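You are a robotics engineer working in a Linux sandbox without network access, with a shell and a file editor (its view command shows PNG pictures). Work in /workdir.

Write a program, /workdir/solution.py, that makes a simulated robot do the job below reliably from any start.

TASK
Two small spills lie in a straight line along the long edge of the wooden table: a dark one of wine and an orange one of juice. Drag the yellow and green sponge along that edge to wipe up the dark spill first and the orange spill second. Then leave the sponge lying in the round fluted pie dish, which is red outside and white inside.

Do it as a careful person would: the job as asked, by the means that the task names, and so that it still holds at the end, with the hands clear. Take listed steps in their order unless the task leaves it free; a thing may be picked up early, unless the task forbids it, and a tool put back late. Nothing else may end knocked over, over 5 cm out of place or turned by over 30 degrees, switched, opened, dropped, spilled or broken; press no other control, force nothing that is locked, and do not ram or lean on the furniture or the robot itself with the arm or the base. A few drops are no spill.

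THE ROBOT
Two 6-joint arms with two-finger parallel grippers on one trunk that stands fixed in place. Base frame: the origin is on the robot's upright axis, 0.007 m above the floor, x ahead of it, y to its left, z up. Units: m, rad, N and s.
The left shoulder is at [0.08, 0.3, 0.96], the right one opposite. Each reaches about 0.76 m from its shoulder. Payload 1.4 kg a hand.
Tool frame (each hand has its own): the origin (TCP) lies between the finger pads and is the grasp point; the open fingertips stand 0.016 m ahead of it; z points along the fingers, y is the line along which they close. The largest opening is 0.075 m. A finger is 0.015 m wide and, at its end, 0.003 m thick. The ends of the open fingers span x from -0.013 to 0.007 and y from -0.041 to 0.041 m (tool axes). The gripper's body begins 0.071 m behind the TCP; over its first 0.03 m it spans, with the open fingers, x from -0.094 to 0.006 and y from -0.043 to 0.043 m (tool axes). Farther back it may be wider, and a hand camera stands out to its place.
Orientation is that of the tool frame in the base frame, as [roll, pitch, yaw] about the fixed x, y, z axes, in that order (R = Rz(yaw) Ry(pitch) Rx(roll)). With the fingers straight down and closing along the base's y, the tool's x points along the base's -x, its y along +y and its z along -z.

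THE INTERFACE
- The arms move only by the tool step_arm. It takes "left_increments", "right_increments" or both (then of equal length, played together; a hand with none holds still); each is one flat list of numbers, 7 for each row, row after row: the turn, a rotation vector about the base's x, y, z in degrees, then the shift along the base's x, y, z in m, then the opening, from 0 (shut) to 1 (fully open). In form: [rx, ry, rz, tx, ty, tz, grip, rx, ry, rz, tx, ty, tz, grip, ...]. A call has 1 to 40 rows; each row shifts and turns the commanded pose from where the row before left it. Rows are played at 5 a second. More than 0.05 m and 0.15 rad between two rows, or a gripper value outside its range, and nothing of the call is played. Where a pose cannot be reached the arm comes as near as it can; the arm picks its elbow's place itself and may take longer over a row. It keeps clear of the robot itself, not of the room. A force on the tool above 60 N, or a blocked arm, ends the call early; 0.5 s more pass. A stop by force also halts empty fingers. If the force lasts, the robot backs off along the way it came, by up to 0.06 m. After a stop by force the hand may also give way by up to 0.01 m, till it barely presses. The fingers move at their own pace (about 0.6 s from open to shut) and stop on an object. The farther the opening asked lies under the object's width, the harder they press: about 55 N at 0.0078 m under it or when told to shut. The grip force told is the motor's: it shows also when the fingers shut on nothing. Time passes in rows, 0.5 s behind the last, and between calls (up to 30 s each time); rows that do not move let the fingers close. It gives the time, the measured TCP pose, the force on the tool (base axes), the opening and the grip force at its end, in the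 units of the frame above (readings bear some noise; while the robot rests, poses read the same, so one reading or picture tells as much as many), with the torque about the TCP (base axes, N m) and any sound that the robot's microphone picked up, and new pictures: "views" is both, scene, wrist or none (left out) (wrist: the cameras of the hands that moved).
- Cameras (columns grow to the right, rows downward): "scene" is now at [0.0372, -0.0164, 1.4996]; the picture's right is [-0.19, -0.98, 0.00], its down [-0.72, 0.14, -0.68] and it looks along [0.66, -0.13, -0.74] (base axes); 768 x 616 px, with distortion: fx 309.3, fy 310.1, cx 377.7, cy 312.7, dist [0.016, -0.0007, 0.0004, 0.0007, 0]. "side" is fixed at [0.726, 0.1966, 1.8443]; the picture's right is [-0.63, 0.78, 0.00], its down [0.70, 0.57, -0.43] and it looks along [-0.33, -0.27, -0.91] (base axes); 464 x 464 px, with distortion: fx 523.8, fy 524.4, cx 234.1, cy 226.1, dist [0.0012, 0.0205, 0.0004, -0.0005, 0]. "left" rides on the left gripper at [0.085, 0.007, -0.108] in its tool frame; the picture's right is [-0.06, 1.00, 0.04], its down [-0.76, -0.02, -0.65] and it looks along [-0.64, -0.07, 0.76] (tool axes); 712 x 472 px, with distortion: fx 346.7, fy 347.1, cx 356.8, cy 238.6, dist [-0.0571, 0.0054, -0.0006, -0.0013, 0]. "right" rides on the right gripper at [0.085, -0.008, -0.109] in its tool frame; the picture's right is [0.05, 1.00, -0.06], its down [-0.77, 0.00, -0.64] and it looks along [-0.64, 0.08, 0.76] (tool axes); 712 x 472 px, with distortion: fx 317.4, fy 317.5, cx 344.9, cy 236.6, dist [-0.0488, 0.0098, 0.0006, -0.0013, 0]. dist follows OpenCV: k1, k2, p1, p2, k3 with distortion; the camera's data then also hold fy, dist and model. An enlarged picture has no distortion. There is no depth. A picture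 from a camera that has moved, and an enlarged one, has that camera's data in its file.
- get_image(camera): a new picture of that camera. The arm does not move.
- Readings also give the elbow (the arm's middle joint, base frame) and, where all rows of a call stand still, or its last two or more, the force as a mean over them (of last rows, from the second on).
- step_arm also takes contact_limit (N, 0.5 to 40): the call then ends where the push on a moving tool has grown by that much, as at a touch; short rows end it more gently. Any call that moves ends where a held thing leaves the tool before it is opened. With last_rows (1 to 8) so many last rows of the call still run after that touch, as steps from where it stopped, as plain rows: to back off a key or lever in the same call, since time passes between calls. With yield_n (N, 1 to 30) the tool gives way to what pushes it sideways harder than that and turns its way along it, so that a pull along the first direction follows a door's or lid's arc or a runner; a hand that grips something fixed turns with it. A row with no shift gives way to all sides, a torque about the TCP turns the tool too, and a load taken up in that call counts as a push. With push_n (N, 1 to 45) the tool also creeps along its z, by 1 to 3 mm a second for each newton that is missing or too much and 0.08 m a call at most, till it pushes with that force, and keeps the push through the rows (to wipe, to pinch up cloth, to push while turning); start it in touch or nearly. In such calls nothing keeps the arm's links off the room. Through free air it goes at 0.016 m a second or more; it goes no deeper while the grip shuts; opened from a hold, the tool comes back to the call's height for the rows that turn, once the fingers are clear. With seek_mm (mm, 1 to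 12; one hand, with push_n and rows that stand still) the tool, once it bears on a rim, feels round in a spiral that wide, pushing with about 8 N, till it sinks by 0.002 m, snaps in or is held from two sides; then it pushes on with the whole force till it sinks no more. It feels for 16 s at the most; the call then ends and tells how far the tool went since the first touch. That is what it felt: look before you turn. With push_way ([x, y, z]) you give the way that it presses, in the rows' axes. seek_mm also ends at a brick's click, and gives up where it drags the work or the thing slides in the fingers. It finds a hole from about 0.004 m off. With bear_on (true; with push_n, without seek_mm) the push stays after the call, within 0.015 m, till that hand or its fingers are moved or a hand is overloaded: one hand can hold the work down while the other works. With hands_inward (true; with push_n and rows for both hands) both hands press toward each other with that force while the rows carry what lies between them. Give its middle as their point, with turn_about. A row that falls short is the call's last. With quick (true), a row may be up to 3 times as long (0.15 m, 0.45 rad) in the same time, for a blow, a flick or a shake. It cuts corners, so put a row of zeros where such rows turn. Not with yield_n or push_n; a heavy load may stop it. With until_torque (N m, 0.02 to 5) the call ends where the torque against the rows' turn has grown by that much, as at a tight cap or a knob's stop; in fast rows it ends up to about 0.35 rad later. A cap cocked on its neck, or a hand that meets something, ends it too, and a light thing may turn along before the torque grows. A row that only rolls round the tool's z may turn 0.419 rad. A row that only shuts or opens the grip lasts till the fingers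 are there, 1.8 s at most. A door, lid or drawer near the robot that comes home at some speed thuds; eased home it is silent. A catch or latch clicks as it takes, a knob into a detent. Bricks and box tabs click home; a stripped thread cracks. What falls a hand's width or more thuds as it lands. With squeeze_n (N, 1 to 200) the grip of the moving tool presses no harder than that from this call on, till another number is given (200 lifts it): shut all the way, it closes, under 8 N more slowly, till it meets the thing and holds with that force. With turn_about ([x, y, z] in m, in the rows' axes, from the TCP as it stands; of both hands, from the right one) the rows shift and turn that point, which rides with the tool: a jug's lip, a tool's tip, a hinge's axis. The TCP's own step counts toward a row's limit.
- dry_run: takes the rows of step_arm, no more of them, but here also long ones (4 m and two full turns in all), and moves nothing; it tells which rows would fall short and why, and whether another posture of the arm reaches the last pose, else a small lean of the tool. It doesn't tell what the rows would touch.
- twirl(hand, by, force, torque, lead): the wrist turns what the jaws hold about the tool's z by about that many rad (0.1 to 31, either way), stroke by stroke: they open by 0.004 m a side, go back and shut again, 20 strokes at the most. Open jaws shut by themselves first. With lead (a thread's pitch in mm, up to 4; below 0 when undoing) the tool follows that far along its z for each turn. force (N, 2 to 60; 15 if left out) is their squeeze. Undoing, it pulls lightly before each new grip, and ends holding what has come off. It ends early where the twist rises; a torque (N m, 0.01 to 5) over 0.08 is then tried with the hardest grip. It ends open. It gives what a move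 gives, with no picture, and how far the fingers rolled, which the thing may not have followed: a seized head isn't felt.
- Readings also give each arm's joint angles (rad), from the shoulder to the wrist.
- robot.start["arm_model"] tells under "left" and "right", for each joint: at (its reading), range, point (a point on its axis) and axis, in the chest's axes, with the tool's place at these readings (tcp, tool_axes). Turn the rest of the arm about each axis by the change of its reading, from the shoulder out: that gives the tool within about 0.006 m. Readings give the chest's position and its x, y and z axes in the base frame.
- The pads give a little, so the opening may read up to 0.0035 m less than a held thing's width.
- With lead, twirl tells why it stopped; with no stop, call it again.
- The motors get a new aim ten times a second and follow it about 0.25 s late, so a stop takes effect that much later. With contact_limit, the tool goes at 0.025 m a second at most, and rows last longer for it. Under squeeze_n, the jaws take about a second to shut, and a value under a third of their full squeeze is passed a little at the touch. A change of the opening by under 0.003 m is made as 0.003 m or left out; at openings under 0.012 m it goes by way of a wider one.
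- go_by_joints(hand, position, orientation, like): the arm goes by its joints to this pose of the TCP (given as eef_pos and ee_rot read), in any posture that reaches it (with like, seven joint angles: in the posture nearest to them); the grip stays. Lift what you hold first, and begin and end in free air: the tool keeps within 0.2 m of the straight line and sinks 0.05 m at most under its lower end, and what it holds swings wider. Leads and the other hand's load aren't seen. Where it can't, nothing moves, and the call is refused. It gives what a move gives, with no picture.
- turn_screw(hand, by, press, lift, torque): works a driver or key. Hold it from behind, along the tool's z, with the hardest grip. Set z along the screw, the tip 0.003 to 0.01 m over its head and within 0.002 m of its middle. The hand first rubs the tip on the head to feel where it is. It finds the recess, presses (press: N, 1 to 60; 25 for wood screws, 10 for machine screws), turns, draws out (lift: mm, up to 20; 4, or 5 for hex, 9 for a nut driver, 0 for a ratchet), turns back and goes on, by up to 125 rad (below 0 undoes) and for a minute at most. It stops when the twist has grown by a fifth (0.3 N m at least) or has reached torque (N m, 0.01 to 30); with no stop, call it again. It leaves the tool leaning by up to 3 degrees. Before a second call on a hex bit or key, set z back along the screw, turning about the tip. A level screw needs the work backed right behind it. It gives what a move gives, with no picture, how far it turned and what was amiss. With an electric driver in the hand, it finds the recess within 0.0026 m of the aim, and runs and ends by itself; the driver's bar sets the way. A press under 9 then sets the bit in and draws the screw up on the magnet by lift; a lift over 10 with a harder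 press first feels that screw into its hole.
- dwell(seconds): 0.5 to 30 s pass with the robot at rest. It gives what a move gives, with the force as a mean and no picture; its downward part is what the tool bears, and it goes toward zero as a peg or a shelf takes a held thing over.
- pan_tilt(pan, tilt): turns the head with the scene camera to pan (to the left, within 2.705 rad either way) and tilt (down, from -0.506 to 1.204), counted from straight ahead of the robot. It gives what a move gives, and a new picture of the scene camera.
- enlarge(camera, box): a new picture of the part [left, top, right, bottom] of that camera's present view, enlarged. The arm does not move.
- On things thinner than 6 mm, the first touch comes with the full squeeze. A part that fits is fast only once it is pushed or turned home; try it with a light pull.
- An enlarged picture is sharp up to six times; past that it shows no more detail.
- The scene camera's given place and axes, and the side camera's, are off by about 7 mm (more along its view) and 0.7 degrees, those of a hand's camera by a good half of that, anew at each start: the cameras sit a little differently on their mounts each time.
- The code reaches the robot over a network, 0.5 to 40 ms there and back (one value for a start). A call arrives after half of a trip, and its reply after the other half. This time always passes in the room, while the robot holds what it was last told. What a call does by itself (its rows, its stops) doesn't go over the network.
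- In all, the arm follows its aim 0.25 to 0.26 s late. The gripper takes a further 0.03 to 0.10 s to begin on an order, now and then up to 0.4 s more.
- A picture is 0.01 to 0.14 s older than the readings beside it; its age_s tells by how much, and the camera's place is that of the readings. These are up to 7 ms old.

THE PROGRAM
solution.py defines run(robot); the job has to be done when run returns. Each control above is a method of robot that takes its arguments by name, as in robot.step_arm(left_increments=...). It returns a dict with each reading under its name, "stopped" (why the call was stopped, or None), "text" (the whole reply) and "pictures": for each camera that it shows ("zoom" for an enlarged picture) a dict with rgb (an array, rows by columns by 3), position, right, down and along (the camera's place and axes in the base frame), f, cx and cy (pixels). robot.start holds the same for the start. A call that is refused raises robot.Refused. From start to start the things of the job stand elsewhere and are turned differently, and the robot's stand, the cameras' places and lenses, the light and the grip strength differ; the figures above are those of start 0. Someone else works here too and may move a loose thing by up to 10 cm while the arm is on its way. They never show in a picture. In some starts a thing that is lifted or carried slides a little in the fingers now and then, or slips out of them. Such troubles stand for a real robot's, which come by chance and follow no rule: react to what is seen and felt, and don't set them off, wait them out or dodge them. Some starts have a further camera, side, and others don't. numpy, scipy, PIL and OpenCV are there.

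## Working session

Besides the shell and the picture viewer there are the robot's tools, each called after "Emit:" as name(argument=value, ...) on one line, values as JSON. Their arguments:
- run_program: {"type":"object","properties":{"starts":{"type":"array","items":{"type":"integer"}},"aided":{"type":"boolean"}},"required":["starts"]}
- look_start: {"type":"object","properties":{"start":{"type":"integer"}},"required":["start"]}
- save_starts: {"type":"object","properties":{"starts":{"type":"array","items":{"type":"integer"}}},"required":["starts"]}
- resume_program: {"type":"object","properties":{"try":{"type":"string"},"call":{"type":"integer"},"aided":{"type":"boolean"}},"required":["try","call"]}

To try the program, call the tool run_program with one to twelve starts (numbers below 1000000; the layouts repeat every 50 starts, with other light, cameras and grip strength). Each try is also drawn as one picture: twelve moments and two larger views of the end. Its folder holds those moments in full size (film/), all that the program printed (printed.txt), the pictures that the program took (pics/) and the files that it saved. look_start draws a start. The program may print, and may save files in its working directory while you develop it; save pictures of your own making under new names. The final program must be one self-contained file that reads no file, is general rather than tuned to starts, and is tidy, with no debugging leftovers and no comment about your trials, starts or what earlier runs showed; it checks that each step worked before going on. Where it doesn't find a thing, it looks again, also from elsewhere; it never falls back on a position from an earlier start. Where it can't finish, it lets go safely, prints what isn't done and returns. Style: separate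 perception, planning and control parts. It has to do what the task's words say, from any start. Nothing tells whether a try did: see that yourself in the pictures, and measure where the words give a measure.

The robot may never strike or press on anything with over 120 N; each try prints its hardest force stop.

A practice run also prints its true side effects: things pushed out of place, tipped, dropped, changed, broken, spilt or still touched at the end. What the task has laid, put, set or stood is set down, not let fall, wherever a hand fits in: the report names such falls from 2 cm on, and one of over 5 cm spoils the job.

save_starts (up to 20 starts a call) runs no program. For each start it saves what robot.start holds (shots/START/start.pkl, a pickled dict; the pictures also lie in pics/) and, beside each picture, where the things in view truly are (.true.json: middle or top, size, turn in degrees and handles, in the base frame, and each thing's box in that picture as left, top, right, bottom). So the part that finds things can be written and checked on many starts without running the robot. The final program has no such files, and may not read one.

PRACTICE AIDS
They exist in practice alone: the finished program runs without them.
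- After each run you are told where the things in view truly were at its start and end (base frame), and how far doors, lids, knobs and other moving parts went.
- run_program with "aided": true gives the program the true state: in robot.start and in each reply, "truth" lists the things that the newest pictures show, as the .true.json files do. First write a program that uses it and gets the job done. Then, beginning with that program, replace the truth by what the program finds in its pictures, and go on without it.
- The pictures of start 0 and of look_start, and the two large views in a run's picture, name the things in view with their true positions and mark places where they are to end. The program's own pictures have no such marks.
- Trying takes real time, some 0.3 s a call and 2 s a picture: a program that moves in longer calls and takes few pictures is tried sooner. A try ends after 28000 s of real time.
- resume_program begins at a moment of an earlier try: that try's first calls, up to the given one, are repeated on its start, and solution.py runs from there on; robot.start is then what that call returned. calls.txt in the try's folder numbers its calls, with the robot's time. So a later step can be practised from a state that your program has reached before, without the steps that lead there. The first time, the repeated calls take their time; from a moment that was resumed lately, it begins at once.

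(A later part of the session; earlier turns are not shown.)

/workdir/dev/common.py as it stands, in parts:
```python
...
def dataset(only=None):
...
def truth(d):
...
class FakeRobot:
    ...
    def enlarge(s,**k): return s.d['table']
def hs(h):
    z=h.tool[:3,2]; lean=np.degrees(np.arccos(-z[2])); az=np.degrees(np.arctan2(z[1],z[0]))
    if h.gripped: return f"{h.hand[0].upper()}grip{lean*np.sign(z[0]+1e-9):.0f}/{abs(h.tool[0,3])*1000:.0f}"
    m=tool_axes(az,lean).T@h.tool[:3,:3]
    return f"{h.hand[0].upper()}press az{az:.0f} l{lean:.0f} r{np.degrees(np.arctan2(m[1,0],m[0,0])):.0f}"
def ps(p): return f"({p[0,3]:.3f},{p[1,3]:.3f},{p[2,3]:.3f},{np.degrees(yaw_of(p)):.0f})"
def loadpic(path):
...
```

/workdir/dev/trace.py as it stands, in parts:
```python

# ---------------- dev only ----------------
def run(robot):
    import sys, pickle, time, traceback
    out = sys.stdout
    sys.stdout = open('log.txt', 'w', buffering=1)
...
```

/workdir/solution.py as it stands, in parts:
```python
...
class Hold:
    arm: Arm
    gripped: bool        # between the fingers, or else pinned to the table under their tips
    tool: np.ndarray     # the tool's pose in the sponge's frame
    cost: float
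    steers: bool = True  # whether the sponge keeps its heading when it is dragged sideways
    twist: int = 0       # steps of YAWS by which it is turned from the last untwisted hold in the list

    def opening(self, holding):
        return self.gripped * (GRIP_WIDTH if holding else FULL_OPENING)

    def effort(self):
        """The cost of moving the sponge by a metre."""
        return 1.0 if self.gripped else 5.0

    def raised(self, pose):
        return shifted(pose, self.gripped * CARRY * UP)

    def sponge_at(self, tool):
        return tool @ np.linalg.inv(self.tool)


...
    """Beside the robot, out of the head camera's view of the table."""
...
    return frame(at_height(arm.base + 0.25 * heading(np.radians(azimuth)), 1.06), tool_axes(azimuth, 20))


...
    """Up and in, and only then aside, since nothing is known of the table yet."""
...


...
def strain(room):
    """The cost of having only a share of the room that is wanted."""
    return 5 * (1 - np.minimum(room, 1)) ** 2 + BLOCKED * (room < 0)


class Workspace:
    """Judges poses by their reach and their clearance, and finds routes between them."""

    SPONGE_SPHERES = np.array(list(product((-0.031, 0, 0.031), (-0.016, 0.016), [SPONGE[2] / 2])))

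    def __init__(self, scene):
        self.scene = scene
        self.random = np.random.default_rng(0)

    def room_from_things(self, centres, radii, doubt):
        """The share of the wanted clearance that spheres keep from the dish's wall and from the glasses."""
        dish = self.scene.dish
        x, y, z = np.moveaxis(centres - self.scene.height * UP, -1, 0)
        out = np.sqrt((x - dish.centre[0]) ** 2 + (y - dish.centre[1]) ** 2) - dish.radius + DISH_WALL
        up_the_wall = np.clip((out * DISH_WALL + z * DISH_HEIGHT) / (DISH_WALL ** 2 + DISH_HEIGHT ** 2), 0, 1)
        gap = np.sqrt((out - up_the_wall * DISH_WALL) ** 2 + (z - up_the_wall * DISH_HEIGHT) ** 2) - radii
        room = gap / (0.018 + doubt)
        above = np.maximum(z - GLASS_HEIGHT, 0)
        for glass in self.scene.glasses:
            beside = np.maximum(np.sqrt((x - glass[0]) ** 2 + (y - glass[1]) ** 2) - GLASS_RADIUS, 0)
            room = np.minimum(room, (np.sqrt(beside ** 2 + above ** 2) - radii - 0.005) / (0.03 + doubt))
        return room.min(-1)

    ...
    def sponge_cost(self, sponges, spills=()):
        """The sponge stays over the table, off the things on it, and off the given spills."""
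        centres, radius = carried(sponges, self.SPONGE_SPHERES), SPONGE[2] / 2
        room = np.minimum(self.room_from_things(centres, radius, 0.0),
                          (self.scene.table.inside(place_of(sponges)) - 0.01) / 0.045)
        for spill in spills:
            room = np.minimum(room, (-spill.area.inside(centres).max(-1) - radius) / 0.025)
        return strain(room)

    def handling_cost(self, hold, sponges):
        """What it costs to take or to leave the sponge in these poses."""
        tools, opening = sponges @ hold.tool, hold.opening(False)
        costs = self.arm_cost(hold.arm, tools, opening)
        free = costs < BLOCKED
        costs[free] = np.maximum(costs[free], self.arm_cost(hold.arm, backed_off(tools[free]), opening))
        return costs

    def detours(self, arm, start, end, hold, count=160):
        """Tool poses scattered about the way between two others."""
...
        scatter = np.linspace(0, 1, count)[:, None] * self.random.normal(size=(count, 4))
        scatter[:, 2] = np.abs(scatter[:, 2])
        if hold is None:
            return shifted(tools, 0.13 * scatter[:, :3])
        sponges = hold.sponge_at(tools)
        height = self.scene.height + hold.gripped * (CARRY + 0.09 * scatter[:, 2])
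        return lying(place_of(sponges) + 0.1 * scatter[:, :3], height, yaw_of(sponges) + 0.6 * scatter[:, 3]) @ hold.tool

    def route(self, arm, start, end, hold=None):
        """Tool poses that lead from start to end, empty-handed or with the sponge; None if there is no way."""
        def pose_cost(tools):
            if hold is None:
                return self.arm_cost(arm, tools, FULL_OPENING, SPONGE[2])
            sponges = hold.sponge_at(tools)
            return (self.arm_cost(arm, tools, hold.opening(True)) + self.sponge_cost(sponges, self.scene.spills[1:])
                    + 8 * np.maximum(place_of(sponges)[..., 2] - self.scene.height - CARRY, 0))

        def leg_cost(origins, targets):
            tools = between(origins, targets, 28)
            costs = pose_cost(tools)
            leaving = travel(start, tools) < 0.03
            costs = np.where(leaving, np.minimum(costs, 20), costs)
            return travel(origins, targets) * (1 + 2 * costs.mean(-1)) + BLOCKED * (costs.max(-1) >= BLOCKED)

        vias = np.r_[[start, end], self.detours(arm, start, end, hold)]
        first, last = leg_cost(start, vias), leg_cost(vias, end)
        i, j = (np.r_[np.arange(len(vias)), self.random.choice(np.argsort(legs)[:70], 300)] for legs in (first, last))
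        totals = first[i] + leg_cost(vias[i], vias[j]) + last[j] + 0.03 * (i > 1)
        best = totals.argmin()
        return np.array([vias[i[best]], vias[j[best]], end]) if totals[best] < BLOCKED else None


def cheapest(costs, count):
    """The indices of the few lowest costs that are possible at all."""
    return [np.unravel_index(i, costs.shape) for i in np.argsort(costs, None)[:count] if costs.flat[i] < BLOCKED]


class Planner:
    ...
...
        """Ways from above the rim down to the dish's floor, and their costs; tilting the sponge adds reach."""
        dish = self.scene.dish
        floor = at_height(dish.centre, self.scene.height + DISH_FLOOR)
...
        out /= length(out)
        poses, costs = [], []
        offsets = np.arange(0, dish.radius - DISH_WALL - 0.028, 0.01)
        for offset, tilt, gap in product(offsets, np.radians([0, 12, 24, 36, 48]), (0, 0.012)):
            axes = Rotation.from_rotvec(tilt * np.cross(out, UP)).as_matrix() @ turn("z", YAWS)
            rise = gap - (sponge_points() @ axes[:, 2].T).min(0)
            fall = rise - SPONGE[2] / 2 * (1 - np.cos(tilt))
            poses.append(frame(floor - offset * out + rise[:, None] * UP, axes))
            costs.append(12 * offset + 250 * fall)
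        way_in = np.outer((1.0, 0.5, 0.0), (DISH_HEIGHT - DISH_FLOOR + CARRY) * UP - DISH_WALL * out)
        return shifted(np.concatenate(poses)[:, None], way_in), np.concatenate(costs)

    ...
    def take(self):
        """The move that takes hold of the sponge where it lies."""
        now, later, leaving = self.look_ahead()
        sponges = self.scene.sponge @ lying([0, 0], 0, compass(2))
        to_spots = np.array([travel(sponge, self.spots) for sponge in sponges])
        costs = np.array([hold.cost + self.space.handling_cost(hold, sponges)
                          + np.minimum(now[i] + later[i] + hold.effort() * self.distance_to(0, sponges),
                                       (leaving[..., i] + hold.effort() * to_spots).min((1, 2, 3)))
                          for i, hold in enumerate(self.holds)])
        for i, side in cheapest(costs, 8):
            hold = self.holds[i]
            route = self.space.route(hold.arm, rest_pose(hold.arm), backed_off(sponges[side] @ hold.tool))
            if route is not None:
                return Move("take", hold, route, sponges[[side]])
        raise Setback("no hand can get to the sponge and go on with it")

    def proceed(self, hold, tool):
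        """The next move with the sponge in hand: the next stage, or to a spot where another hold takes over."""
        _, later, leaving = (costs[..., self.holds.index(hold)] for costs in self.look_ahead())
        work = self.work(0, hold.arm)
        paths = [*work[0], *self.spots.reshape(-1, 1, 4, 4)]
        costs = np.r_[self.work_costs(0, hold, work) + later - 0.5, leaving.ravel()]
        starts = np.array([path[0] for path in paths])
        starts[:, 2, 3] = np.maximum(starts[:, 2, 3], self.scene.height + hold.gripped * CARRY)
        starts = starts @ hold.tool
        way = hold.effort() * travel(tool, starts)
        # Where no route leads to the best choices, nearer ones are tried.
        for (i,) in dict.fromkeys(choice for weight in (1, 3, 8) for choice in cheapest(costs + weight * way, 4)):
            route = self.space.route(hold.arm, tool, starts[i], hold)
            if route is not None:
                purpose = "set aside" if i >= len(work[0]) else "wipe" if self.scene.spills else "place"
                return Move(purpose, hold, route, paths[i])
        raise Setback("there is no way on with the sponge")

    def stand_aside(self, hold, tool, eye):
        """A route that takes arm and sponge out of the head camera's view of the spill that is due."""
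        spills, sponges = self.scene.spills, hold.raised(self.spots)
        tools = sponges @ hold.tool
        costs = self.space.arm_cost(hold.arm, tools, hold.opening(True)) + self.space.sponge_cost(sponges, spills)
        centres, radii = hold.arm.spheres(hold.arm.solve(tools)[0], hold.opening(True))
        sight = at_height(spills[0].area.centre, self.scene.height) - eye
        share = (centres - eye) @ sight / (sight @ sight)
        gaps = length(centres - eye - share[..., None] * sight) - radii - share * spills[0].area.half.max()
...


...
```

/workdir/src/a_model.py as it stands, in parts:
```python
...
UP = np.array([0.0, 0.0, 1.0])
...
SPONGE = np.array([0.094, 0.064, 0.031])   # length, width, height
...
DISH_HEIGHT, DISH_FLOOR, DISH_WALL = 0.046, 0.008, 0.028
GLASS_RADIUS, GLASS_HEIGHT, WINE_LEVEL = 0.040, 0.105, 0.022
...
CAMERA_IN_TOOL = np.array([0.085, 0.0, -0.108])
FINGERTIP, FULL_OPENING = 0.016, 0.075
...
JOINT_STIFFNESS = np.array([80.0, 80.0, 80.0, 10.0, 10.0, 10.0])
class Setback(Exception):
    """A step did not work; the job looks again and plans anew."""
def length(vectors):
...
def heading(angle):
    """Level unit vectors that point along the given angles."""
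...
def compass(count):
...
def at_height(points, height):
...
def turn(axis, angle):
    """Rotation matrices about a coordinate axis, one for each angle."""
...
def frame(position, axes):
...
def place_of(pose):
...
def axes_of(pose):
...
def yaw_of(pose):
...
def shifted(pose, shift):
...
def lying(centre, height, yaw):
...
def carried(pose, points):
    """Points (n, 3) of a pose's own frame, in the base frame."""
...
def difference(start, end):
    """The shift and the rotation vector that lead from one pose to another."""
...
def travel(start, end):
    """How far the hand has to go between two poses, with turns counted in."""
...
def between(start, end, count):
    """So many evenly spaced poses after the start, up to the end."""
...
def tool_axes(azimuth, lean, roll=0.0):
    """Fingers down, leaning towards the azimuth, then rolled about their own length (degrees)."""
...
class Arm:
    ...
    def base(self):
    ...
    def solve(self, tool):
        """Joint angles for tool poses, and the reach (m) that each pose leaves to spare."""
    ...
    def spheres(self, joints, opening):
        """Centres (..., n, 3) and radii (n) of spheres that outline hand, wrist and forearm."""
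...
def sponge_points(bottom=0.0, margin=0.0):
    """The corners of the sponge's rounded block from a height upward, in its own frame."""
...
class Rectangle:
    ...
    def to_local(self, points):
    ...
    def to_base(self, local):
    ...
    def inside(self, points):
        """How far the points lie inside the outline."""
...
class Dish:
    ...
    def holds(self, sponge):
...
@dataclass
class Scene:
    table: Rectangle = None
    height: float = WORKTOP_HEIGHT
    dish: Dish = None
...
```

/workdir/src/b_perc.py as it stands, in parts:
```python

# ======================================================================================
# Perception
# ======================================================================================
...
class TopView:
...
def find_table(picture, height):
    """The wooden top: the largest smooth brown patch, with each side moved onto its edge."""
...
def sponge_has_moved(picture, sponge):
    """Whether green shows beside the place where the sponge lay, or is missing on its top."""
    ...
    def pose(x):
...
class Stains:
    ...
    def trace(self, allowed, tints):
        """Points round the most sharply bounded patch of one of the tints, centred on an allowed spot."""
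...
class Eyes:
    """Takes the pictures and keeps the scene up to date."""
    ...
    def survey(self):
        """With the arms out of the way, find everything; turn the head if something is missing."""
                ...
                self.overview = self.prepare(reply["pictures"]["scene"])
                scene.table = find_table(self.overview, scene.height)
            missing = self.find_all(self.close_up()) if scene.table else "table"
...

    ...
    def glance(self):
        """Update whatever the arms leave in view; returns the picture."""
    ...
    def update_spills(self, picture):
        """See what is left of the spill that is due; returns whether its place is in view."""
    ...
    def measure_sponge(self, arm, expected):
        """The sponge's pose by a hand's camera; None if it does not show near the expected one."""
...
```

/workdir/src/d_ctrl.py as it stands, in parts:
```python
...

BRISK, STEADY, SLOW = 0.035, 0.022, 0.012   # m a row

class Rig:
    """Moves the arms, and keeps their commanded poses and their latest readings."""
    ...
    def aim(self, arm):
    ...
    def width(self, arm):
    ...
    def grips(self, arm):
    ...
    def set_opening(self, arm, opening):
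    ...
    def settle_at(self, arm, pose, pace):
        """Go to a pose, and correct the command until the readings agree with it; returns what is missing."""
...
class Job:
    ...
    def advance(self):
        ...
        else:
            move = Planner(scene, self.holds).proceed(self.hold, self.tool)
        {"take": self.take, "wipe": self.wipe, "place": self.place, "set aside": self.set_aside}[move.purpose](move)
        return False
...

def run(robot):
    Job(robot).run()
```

View /workdir/m.png

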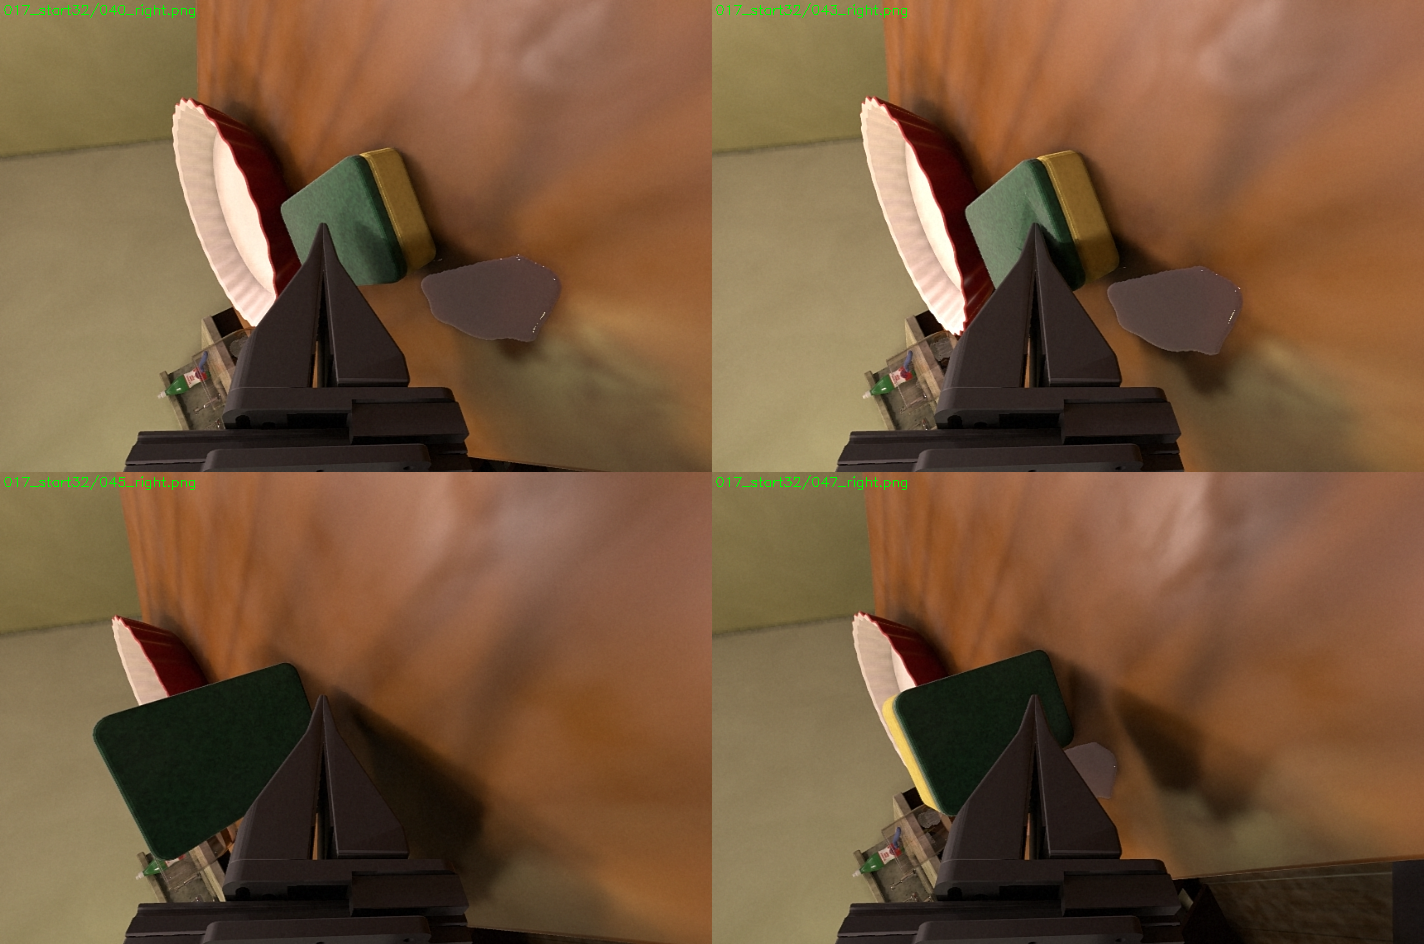

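Emit:
run_program(starts=[32], aided=true)

```text
start 32: the program ran to its end; ended at 43 s after 51 calls; force stops 0; side effects: none; picture: runs/018_start32/film.png
truly, at the start (base frame, m): sponge middle [0.544, -0.053, 0.913]; pie dish middle [0.627, 0.152, 0.918], turned -174.0 degrees; wine glass middle [0.515, 0.328, 0.949], turned 58.0 degrees; wine glass middle [0.586, -0.273, 0.949], turned 70.0 degrees
truly, at the end (base frame, m): sponge middle [0.481, -0.049, 0.913]; pie dish middle [0.627, 0.152, 0.918], turned -174.0 degrees; wine glass middle [0.586, -0.273, 0.949], turned 70.0 degrees; wine glass middle [0.515, 0.328, 0.949], turned 58.0 degrees
D 0.538 az 26 lean 55 -88 0.0
w+ 0.018 2.5 dir-az 140 | contact 17 sink 6 6 | tip moved 60 sponge 60 7 yaw -2 | top 1 1 0 [3.7, 1.3, 2.4]
l+ 0.0 2.5 dir-az 47 | contact 6 sink 8 9 | tip moved 62 sponge 60 -8 yaw -6 | top 0 1 0 [-2.9, -4.6, 3.5]
   tip 2 -1 sponge 1 top 1 [0.0, 1.0, 2.4]
   tip 10 0 sponge 7 top 3 [4.2, 6.7, 0.4]
   tip 20 0 sponge 17 top 3 [4.4, 4.0, 1.3]
   tip 29 0 sponge 26 top 3 [3.0, 4.2, 0.4]
   tip 41 0 sponge 38 top 3 [2.4, 4.5, 1.0]
   tip 50 -1 sponge 47 top 3 [2.8, 4.7, 1.4]
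l- 0.0 2.5 dir-az -138 | contact -5 sink 7 8 | tip moved 61 sponge 65 -3 yaw 1 | top 0 3 0 [1.7, 3.2, 1.9]
```

```bash
cd /workdir && cat > src/c_plan.py <<'E'


# ======================================================================================
# Planning
# ======================================================================================

GRIP_WIDTH = 0.036      # the fingers' gap while they hold the sponge
CARRY = 0.035           # how high the sponge is carried over what lies below it
WIPE_MARGIN = 0.016     # how far the sponge's track reaches beyond a spill
CHANGE = 1.5            # the cost of letting go of the sponge and taking it anew
DRAG, DRAG_EFFORT = 2.0, 8.0   # the cost of a drag under the fingertips, and of each metre of it
BLOCKED = 1000.0        # the cost from which on a pose or a plan is impossible
YAWS = compass(24)
SPOT_SPACING = 0.03


@dataclass(eq=False)
class Grip:
    """The sponge between the fingers, across its width."""
    arm: Arm
    tool: np.ndarray     # the tool's pose in the sponge's frame
    cost: float = 0.0
    opening = FULL_OPENING

    @staticmethod
    def backed_off(tool, share=1.0):
        return shifted(tool, share * (0.025 * UP - 0.05 * tool[..., :3, 2]))

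    def sponge_at(self, tool):
        return tool @ np.linalg.inv(self.tool)


@dataclass(eq=False)
class Pin:
    """The sponge pressed to the table under the shut fingertips."""
    arm: Arm
    tool: np.ndarray
    opening = 0.0

    @staticmethod
    def backed_off(tool, share=1.0):
        return shifted(tool, share * 0.035 * UP)


@dataclass
class Move:
    purpose: str         # "take", "wipe", "place", "set aside", "drag" or "drag over"
    hold: object         # a Grip or a Pin
    route: np.ndarray    # tool poses that lead to where the work begins
    sponges: np.ndarray  # the sponge's poses during the work


def list_grips(arms):
    """Leaning the hand and holding the sponge off-centre both add reach."""
    return [Grip(arm, frame([-np.copysign(offset, lean), 0.0, 0.025], tool_axes(0, lean)), 15 * offset + 0.004 * abs(lean - 15))
            for arm, lean, offset in product(arms, (-30, -15, 0, 15, 25, 35, 42), (0.0, 0.02))]


def list_pins():
    """Tool poses with the fingertips at the origin and the camera to one side, and their costs."""
    azimuth, lean, roll = np.array(list(product(range(-60, 61, 15), (35, 45, 54, 62, 68, 73), (-88, -70, 70, 88)))).T
    axes = tool_axes(azimuth, lean, roll)
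    return frame(axes @ (0.003, 0.0, 0.003 - FINGERTIP), axes), 0.05 * np.maximum(lean - 54, 0) + 0.01 * (88 - abs(roll))


def drag_points(sponges, ways):
    """Where the fingertips press, from the sponge's origin: well behind the middle, or it would tip over."""
    ways = ways / length(ways)[..., None]
    to_edge = 1 / np.abs(np.einsum("...i,...ij", ways, axes_of(sponges)) / (SPONGE / 2)).max(-1, keepdims=True)
    return SPONGE[2] * UP - np.minimum(to_edge - 0.012, 0.028) * ways


def rest_pose(arm):
    """Beside the robot, out of the head camera's view of the table."""
    azimuth = 55 * arm.side
    return frame(arm.base + 0.25 * heading(np.radians(azimuth)) + 0.1 * UP, tool_axes(azimuth, 20))


def first_way_to_rest(arm, tool):
    """Up and in, and only then aside, since nothing is known of the table yet."""
    out = place_of(tool)[:2] - arm.base[:2]
    place = arm.base[:2] + out * min(1.0, 0.25 / length(out))
    return [frame(at_height(place, max(1.02, place_of(tool)[2])), axes_of(tool)), rest_pose(arm)]


def pressing(arm, tool, force):
    """The command under which the soft joints bring the tool to a pose where it exerts a force on the sponge."""
    joints = arm.solve(shifted(tool, 0.0015 * force * UP))[0]
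    levers = (place_of(arm.tool(joints + 1e-4 * np.eye(6))) - place_of(arm.tool(joints))) / 1e-4
    return arm.tool(joints + levers @ force / JOINT_STIFFNESS)


def strain(room):
    """The cost of having only a share of the room that is wanted."""
    return 5 * (1 - np.minimum(room, 1)) ** 2 + BLOCKED * (room < 0)


def cheapest(costs, count):
    """The indices of the few lowest costs that are possible at all."""
    return [np.unravel_index(i, costs.shape) for i in np.argsort(costs, None)[:count] if costs.flat[i] < BLOCKED]


class Workspace:
    """Judges poses by their reach and their clearance, and finds routes between them."""

    SPONGE_SPHERES = np.array(list(product((-0.033, 0, 0.033), (-0.018, 0.018), [SPONGE[2] / 2])))
    PINS, PIN_COSTS = list_pins()

    def __init__(self, scene, caution=0.0):
        self.scene, self.caution = scene, caution   # caution: further clearance that is wanted
        self.random = np.random.default_rng(0)

    def room_from_things(self, centres, radii, doubt):
        """The share of the wanted clearance that spheres keep from the dish's wall and from the glasses."""
        dish = self.scene.dish
        x, y, z = np.moveaxis(centres - self.scene.height * UP, -1, 0)
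        out = np.sqrt((x - dish.centre[0]) ** 2 + (y - dish.centre[1]) ** 2) - dish.radius + DISH_WALL
        up_the_wall = np.clip((out * DISH_WALL + z * DISH_HEIGHT) / (DISH_WALL ** 2 + DISH_HEIGHT ** 2), 0, 1)
        gap = np.sqrt((out - up_the_wall * DISH_WALL) ** 2 + (z - up_the_wall * DISH_HEIGHT) ** 2) - radii
        room = gap / (0.018 + doubt)
        above = np.maximum(z - GLASS_HEIGHT, 0)
        for glass in self.scene.glasses:
            beside = np.maximum(np.sqrt((x - glass[0]) ** 2 + (y - glass[1]) ** 2) - GLASS_RADIUS, 0)
            room = np.minimum(room, (np.sqrt(beside ** 2 + above ** 2) - radii - 0.005) / (0.03 + doubt))
        return room.min(-1)

    def arm_cost(self, arm, tools, opening, ground=0.0):
        scene = self.scene
        joints, spare = arm.solve(tools)
        room, reached = spare / 0.02, spare > 0
        centres, radii = arm.spheres(joints[reached], opening)
        # The hand's true tilt is uncertain, so parts far from the TCP need more clearance.
        doubt = self.caution + 0.13 * np.minimum(length(centres[:1] - place_of(tools[reached][:1])[:, None]), 0.16)
        ground = np.maximum(ground, DISH_FLOOR * (length(centres[..., :2] - scene.dish.centre) < scene.dish.radius))
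        above = np.maximum(centres[..., 2] - scene.height - ground, 0)
        beside = np.minimum(scene.table.inside(centres) + 0.03, 0)
        from_table = ((np.sqrt(above ** 2 + beside ** 2) - radii) / (0.003 + doubt)).min(-1)
        room[reached] = np.min([room[reached], from_table, self.room_from_things(centres, radii, doubt)], 0)
        return strain(room) + 0.4 * np.maximum(1 - spare / 0.08, 0) ** 2

    def sponge_cost(self, sponges, spills=()):
        """The sponge stays over the table, off the things on it, and off the given spills."""
        centres, radius = carried(sponges, self.SPONGE_SPHERES), SPONGE[2] / 2
        room = np.minimum(self.room_from_things(centres, radius, 0.0),
                          (self.scene.table.inside(place_of(sponges)) - 0.01) / 0.045)
        for spill in spills:
            room = np.minimum(room, (-spill.area.inside(centres).max(-1) - radius) / 0.025)
        return strain(room)

    def handling_cost(self, hold, sponges):
        """What it costs to take or to leave the sponge in these poses."""
        tools = sponges @ hold.tool
        costs = self.arm_cost(hold.arm, tools, hold.opening)
        free = costs < BLOCKED
        costs[free] = np.maximum(costs[free], self.arm_cost(hold.arm, hold.backed_off(tools[free]), hold.opening))
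        return costs

    def pin_costs(self, arm, tracks):
        """What it costs to lead the fingertips along each track of points, with each of the pins."""
        costs = np.zeros((len(tracks), len(self.PINS)))
        for points in np.swapaxes(tracks, 0, 1):
            i, j = np.nonzero(costs < BLOCKED)
            costs[i, j] = np.maximum(costs[i, j], self.arm_cost(arm, shifted(self.PINS[j], points[i]), Pin.opening))
        return costs + self.PIN_COSTS

    def sight_gap(self, arm, tools, point):
        """How far the arm keeps from the head camera's line of sight to a point on the table."""
        centres, radii = arm.spheres(arm.solve(tools)[0], FULL_OPENING)
        sight = at_height(point, self.scene.height) - self.scene.eye
        return (length(np.cross(centres - self.scene.eye, sight)) / length(sight) - radii).min(-1)

    def lookout(self, hold, sponge):
        """A pose well clear of everything, in which both the hand's and the head's camera see the sponge."""
        tools = shifted(sponge @ hold.tool, self.random.uniform((-0.16, -0.16, 0.06), (0.08, 0.16, 0.16), (1500, 3)))
        sight = place_of(np.linalg.inv(tools) @ sponge) - CAMERA_IN_TOOL
        askew = (np.arctan2(sight[:, :2], sight[:, 2:]) - (-0.5, 0.0)) / (0.2, 0.4)
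        hiding = np.maximum(0.04 - self.sight_gap(hold.arm, tools, place_of(sponge)), 0)
        costs = self.arm_cost(hold.arm, tools, FULL_OPENING, SPONGE[2]) + length(askew) ** 4 + 40 * hiding + 3 * length(sight)
        return tools[costs.argmin()]

    def detours(self, arm, start, end, grip, count=160):
        """Tool poses scattered about the way between two others."""
        first, last = arm.solve(np.array([start, end]))[0]
        tools = arm.tool(first + self.random.random((count, 1)) * (last - first))
        scatter = np.linspace(0, 1, count)[:, None] * self.random.normal(size=(count, 4))
        scatter[:, 2] = np.abs(scatter[:, 2])
        if grip is None:
            return shifted(tools, 0.13 * scatter[:, :3])
        sponges, height = grip.sponge_at(tools), self.scene.height + CARRY + 0.09 * scatter[:, 2]
        return lying(place_of(sponges) + 0.1 * scatter[:, :3], height, yaw_of(sponges) + 0.6 * scatter[:, 3]) @ grip.tool

    def route(self, arm, start, end, opening, grip=None):
        """Tool poses that lead from start to end, empty-handed or with the sponge; None if there is no way."""
        def pose_cost(tools):
            if grip is None:
                return self.arm_cost(arm, tools, opening, SPONGE[2])
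            sponges = grip.sponge_at(tools)
            return (self.arm_cost(arm, tools, opening) + self.sponge_cost(sponges, self.scene.spills[1:])
                    + 8 * np.maximum(place_of(sponges)[..., 2] - self.scene.height - CARRY, 0))

        def leg_cost(origins, targets):
            tools = between(origins, targets, 28)
            costs = pose_cost(tools)
            leaving = travel(start, tools) < 0.03
            costs = np.where(leaving, np.minimum(costs, 20), costs)
            return travel(origins, targets) * (1 + 2 * costs.mean(-1)) + BLOCKED * (costs.max(-1) >= BLOCKED)

        vias = np.r_[[start, end], self.detours(arm, start, end, grip)]
        first, last = leg_cost(start, vias), leg_cost(vias, end)
        i, j = (np.r_[np.arange(len(vias)), self.random.choice(np.argsort(legs)[:70], 300)] for legs in (first, last))
        totals = first[i] + leg_cost(vias[i], vias[j]) + last[j] + 0.03 * (i > 1)
        best = totals.argmin()
        return np.array([vias[i[best]], vias[j[best]], end]) if totals[best] < BLOCKED else None


def half_extents(yaws):
    """How far the sponge's sole reaches along and across a line, when it is turned against it."""
    return np.moveaxis(carried(lying([0, 0], 0, yaws), sponge_points(margin=-0.004)).max(-2)[..., :2], -1, 0)


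class Planner:
    """Chooses the next move, looking ahead through the stages that are left: each spill, then the dish."""

    def __init__(self, scene, grips):
        self.scene, self.grips, self.space = scene, grips, Workspace(scene)
        self.arms = list(dict.fromkeys(grip.arm for grip in grips))
        along, across = (np.arange(0.06 - half, half - 0.05, SPOT_SPACING) for half in scene.table.half)
        self.centres = scene.table.to_base(np.stack(np.meshgrid(along, across), -1))
        self.spots = lying(self.centres[:, :, None], scene.height, YAWS)
        self.onward = []   # for each stage: what is still to pay once the sponge is let go at each spot
        self.now = self.later = self.leaving = None
        self.look_ahead()

    def near(self, values, sponges):
        """The values of the spots that are nearest to the given poses."""
        cells = length(place_of(sponges)[..., None, :2] - self.centres.reshape(-1, 2)).argmin(-1)
        turns = np.round(yaw_of(sponges) / YAWS[1]).astype(int) % values.shape[-1]
        return values.reshape(-1, values.shape[-1])[cells, turns]

    def strokes(self, spill):
        """Ways to wipe along the edge in a grip, over a spill and back in a second lane, and their costs."""
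        paths, costs = [], []
        styles = ((0.16, WIPE_MARGIN, 0.0), (0.08, WIPE_MARGIN, 0.3), (0.04, WIPE_MARGIN, 1.0), (0.04, 0.004, 2.5))
        for yaw, (run_up, margin, cost) in product(YAWS, styles):
            along, across = half_extents(yaw)
            lane = max(spill.wet.half[1] + margin - across, margin / 2)
            end = max(spill.wet.half[0] - along, -0.01) + 2 * margin + 0.02 * abs(np.sin(2 * yaw))
            corners = np.array([(-run_up, -lane), (end, -lane), (end, lane), (-min(run_up, 0.07), lane)])
            paths.append(lying(spill.area.to_base(spill.wet.centre + corners), self.scene.height, spill.area.yaw + yaw))
            costs.append(cost + 40 * lane)
        return np.array(paths), np.array(costs)

    def drags_over(self, stage, sponges):
        """For each pose, the drag that joins the spills' line and goes over a spill, and its cost."""
        spill, yaws = self.scene.spills[stage], yaw_of(sponges)
        x, y = np.moveaxis(spill.area.to_local(place_of(sponges)) - spill.wet.centre, -1, 0)
        along, across = half_extents(yaws - spill.area.yaw)
        way, slack = np.where(x < 0, 1, -1), across - spill.wet.half[1] - 0.01
        lane = np.where(slack > 0, np.clip(y, -slack / 2, slack / 2), np.copysign(slack, y))
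        run_up = np.maximum(np.abs(x) - spill.wet.half[0], 0.001)
        swerve = np.clip(lane - y, -0.6 * run_up, 0.6 * run_up)
        end = way * (0.8 * spill.area.half[0] + along + 0.006) - spill.wet.centre[0]
        corners = np.stack([np.stack([x, x + way * np.minimum(run_up, 3 * np.abs(swerve) + 0.001), end], -1),
                            np.stack([y, y + swerve, y + swerve], -1)], -1)
        paths = lying(spill.area.to_base(spill.wet.centre + corners), self.scene.height, yaws[..., None])
        missed = np.abs(y + swerve - lane) + np.maximum(-slack, 0) + np.maximum(spill.wet.half[0] - np.abs(x), 0)
        return paths, (DRAG + DRAG_EFFORT * np.abs(end - x) + 300 * missed + BLOCKED * (missed > 0.03)
                       + self.space.sponge_cost(paths[..., 1:, :, :], self.scene.spills[stage + 1:]).max(-1))

    def placings(self, arm):
        """Ways from above the rim down to the dish's floor, and their costs; tilting the sponge adds reach."""
        dish = self.scene.dish
        floor = at_height(dish.centre, self.scene.height + DISH_FLOOR)
        out = at_height(floor - arm.base, 0.0)
        out /= length(out)
        poses, costs = [], []
        offsets = np.arange(0, dish.radius - DISH_WALL - 0.028, 0.01)
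        for offset, tilt, gap in product(offsets, np.radians([0, 12, 24, 36, 48]), (0, 0.012)):
            axes = Rotation.from_rotvec(tilt * np.cross(out, UP)).as_matrix() @ turn("z", YAWS)
            rise = gap - (sponge_points() @ axes[:, 2].T).min(0)
            fall = rise - SPONGE[2] / 2 * (1 - np.cos(tilt))
            poses.append(frame(floor - offset * out + rise[:, None] * UP, axes))
            costs.append(12 * offset + 250 * fall)
        way_in = np.outer((1.0, 0.5, 0.0), (DISH_HEIGHT - DISH_FLOOR + CARRY) * UP - DISH_WALL * out)
        return shifted(np.concatenate(poses)[:, None], way_in), np.concatenate(costs)

    def work(self, stage, arm):
        """The ways to do a stage in a grip, and what they cost whatever the grip."""
        spills = self.scene.spills
        paths, costs = self.strokes(spills[stage]) if stage < len(spills) else self.placings(arm)
        return paths, costs + self.space.sponge_cost(paths, spills[stage + 1:]).max(-1)

    def work_costs(self, stage, grip, work):
        paths, costs = work
        moving = self.space.arm_cost(grip.arm, paths @ grip.tool, GRIP_WIDTH).max(-1)
        if stage < len(self.scene.spills):
            return costs + moving
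        return costs + np.maximum(moving, self.space.handling_cost(grip, paths[:, -1]))

    def distance_to(self, stage, sponges):
        places = [spill.area.centre for spill in self.scene.spills] + [self.scene.dish.centre]
        return length(place_of(sponges)[..., :2] - places[stage])

    @staticmethod
    def after_dragging(onward, hindrance):
        """What is to pay from each spot if the sponge is first dragged to a better one."""
        steps = DRAG_EFFORT * SPOT_SPACING * np.hypot(*np.mgrid[-1:2, -1:2])[..., None]
        for _ in range(14):
            onward = np.minimum(onward, 0.3 * hindrance + ndimage.grey_erosion(onward, structure=-steps, mode="nearest"))
        return DRAG + hindrance + onward

    def look_ahead(self):
        """Work back from the last stage. For each grip this gives what the next stage costs (now), what
        those after it cost (later), and what all cost if the sponge is first set down at a spot (leaving)."""
        spills, spots, space = self.scene.spills, self.spots, self.space
        handling = np.stack([space.handling_cost(grip, spots) for grip in self.grips], -1)
        tops = at_height(self.centres, self.scene.height + SPONGE[2]).reshape(-1, 1, 3)
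        pinning = np.min([space.pin_costs(arm, tops) for arm in self.arms], (0, 2)).reshape(*spots.shape[:2], 1)
        in_dish = self.distance_to(len(spills), spots) < self.scene.dish.radius
        best = np.zeros(len(self.grips))
        for stage in reversed(range(len(spills) + 1)):
            works = {arm: self.work(stage, arm) for arm in self.arms}
            self.now, self.later = np.array([self.work_costs(stage, g, works[g.arm]).min() for g in self.grips]), best
            direct = self.now + self.later + self.distance_to(stage, spots)[..., None]
            crowding = space.sponge_cost(spots, spills[stage + 1:]) + BLOCKED * in_dish
            by_drag = by_change = np.inf
            if stage < len(spills):
                paths, by_drag = self.drags_over(stage, spots)
                by_drag += self.near(pinning, paths).max(-1) + self.near(self.onward[0], paths[..., -1, :, :])
            for _ in range(4):
                onward = (handling + [grip.cost for grip in self.grips] + np.minimum(direct, by_change)).min(-1)
                onward = np.minimum(np.minimum(onward, np.roll(onward, len(YAWS) // 2, -1)), by_drag)
                # The sponge never comes to lie quite as planned, so a spot's neighbours count too.
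                around = ndimage.uniform_filter(np.minimum(onward, onward.min() + 6), 3, mode=("nearest", "nearest", "wrap"))
                onward = CHANGE + crowding + np.maximum(onward, (onward + around) / 2)
                self.leaving = handling + (onward + space.sponge_cost(spots, spills[stage:]))[..., None]
                by_change = self.leaving.min((0, 1, 2)) + 0.2
                by_drag = np.minimum(by_drag, self.after_dragging(onward, pinning + crowding))
            self.onward.insert(0, onward)
            best = np.minimum(self.now + self.later, by_change)

    def grip_choices(self):
        """The cheapest ways to grip the sponge where it lies, each with its cost."""
        sponges = self.scene.sponge @ lying([0, 0], 0, compass(2))
        to_spots = np.array([travel(sponge, self.spots) for sponge in sponges])
        costs = np.array([grip.cost + self.space.handling_cost(grip, sponges)
                          + np.minimum(self.now[i] + self.later[i] + self.distance_to(0, sponges),
                                       (self.leaving[..., i] + to_spots).min((1, 2, 3)))
                          for i, grip in enumerate(self.grips)])
        return [(costs[i, side], Move("take", self.grips[i], None, sponges[[side]])) for i, side in cheapest(costs, 5)]

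    def drag_choices(self):
        """The cheapest ways to drag the sponge from where it lies, to a better spot or over the spill."""
        sponge, spills = self.scene.sponge, self.scene.spills
        ends = lying(self.centres[length(self.centres - place_of(sponge)[:2]) > 0.025], self.scene.height, yaw_of(sponge))
        paths = np.stack([np.broadcast_to(sponge, ends.shape), between(sponge, ends, 2)[:, 0], ends], 1)
        costs = (DRAG + DRAG_EFFORT * travel(sponge, ends) + self.near(self.onward[0], ends)
                 + self.space.sponge_cost(between(sponge, ends, 8), spills[1:])[:, 1:].max(-1))
        if spills:
            path, cost = self.drags_over(0, sponge[None])
            cost += self.space.sponge_cost(between(sponge, path[:, 1], 6), spills[1:])[:, 1:].max()
            paths, costs = np.r_[paths, path], np.r_[costs, cost + self.near(self.onward[1], path[:, -1]) - 0.5]
        best = np.argsort(costs)[:50]
        touches = drag_points(sponge, place_of(paths[best, -1]) - place_of(sponge))
        places = place_of(np.concatenate([paths[best, :1], *(between(paths[best, i], paths[best, i + 1], 5) for i in (0, 1)),
                                          Pin.backed_off(paths[best, ::2])], 1))
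        costs = costs[best, None] + [self.space.pin_costs(arm, places + touches[:, None]) for arm in self.arms]
        return [(costs[side, i, j],
                 Move("drag" if best[i] < len(ends) else "drag over",
                      Pin(self.arms[side], np.linalg.inv(sponge) @ shifted(self.space.PINS[j], place_of(sponge) + touches[i])),
                      None, paths[best[i]]))
                for side, i, j in cheapest(costs, 4)]

    def begin(self):
        """The next move of an empty hand; its route ends where the hand looks at the sponge."""
        wary = Workspace(self.scene, caution=0.03)
        for _, move in sorted(self.grip_choices() + self.drag_choices(), key=lambda choice: choice[0]):
            arm = move.hold.arm
            move.route = wary.route(arm, rest_pose(arm), wary.lookout(move.hold, move.sponges[0]), FULL_OPENING)
            if move.route is not None:
                return move
        raise Setback("no hand can get to the sponge and go on with it")

    def proceed(self, grip, tool):
        """The next move with the sponge in hand: the next stage, or to a spot where another hold takes over."""
        index, work = self.grips.index(grip), self.work(0, grip.arm)
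        paths = [*work[0], *self.spots.reshape(-1, 1, 4, 4)]
        costs = np.r_[self.work_costs(0, grip, work) + self.later[index] - 0.5, self.leaving[..., index].ravel()]
        starts = np.array([path[0] for path in paths])
        starts[:, 2, 3] = np.maximum(starts[:, 2, 3], self.scene.height + CARRY)
        starts = starts @ grip.tool
        way = travel(tool, starts)
        # Where no route leads to the best choices, nearer ones are tried.
        for (i,) in dict.fromkeys(choice for weight in (1, 3, 8) for choice in cheapest(costs + weight * way, 4)):
            route = self.space.route(grip.arm, tool, starts[i], GRIP_WIDTH, grip)
            if route is not None:
                purpose = "set aside" if i >= len(work[0]) else "wipe" if self.scene.spills else "place"
                return Move(purpose, grip, route, paths[i])
        raise Setback("there is no way on with the sponge")


def way_out_of_sight(scene, grip, tool):
    """A route that takes arm and sponge out of the head camera's view of the spill that is due."""
    space, area, held = Workspace(scene), scene.spills[0].area, grip.sponge_at(tool)
    steps = space.random.uniform(-1, 1, (3000, 3)) * (0.22, 0.22, 0.7)
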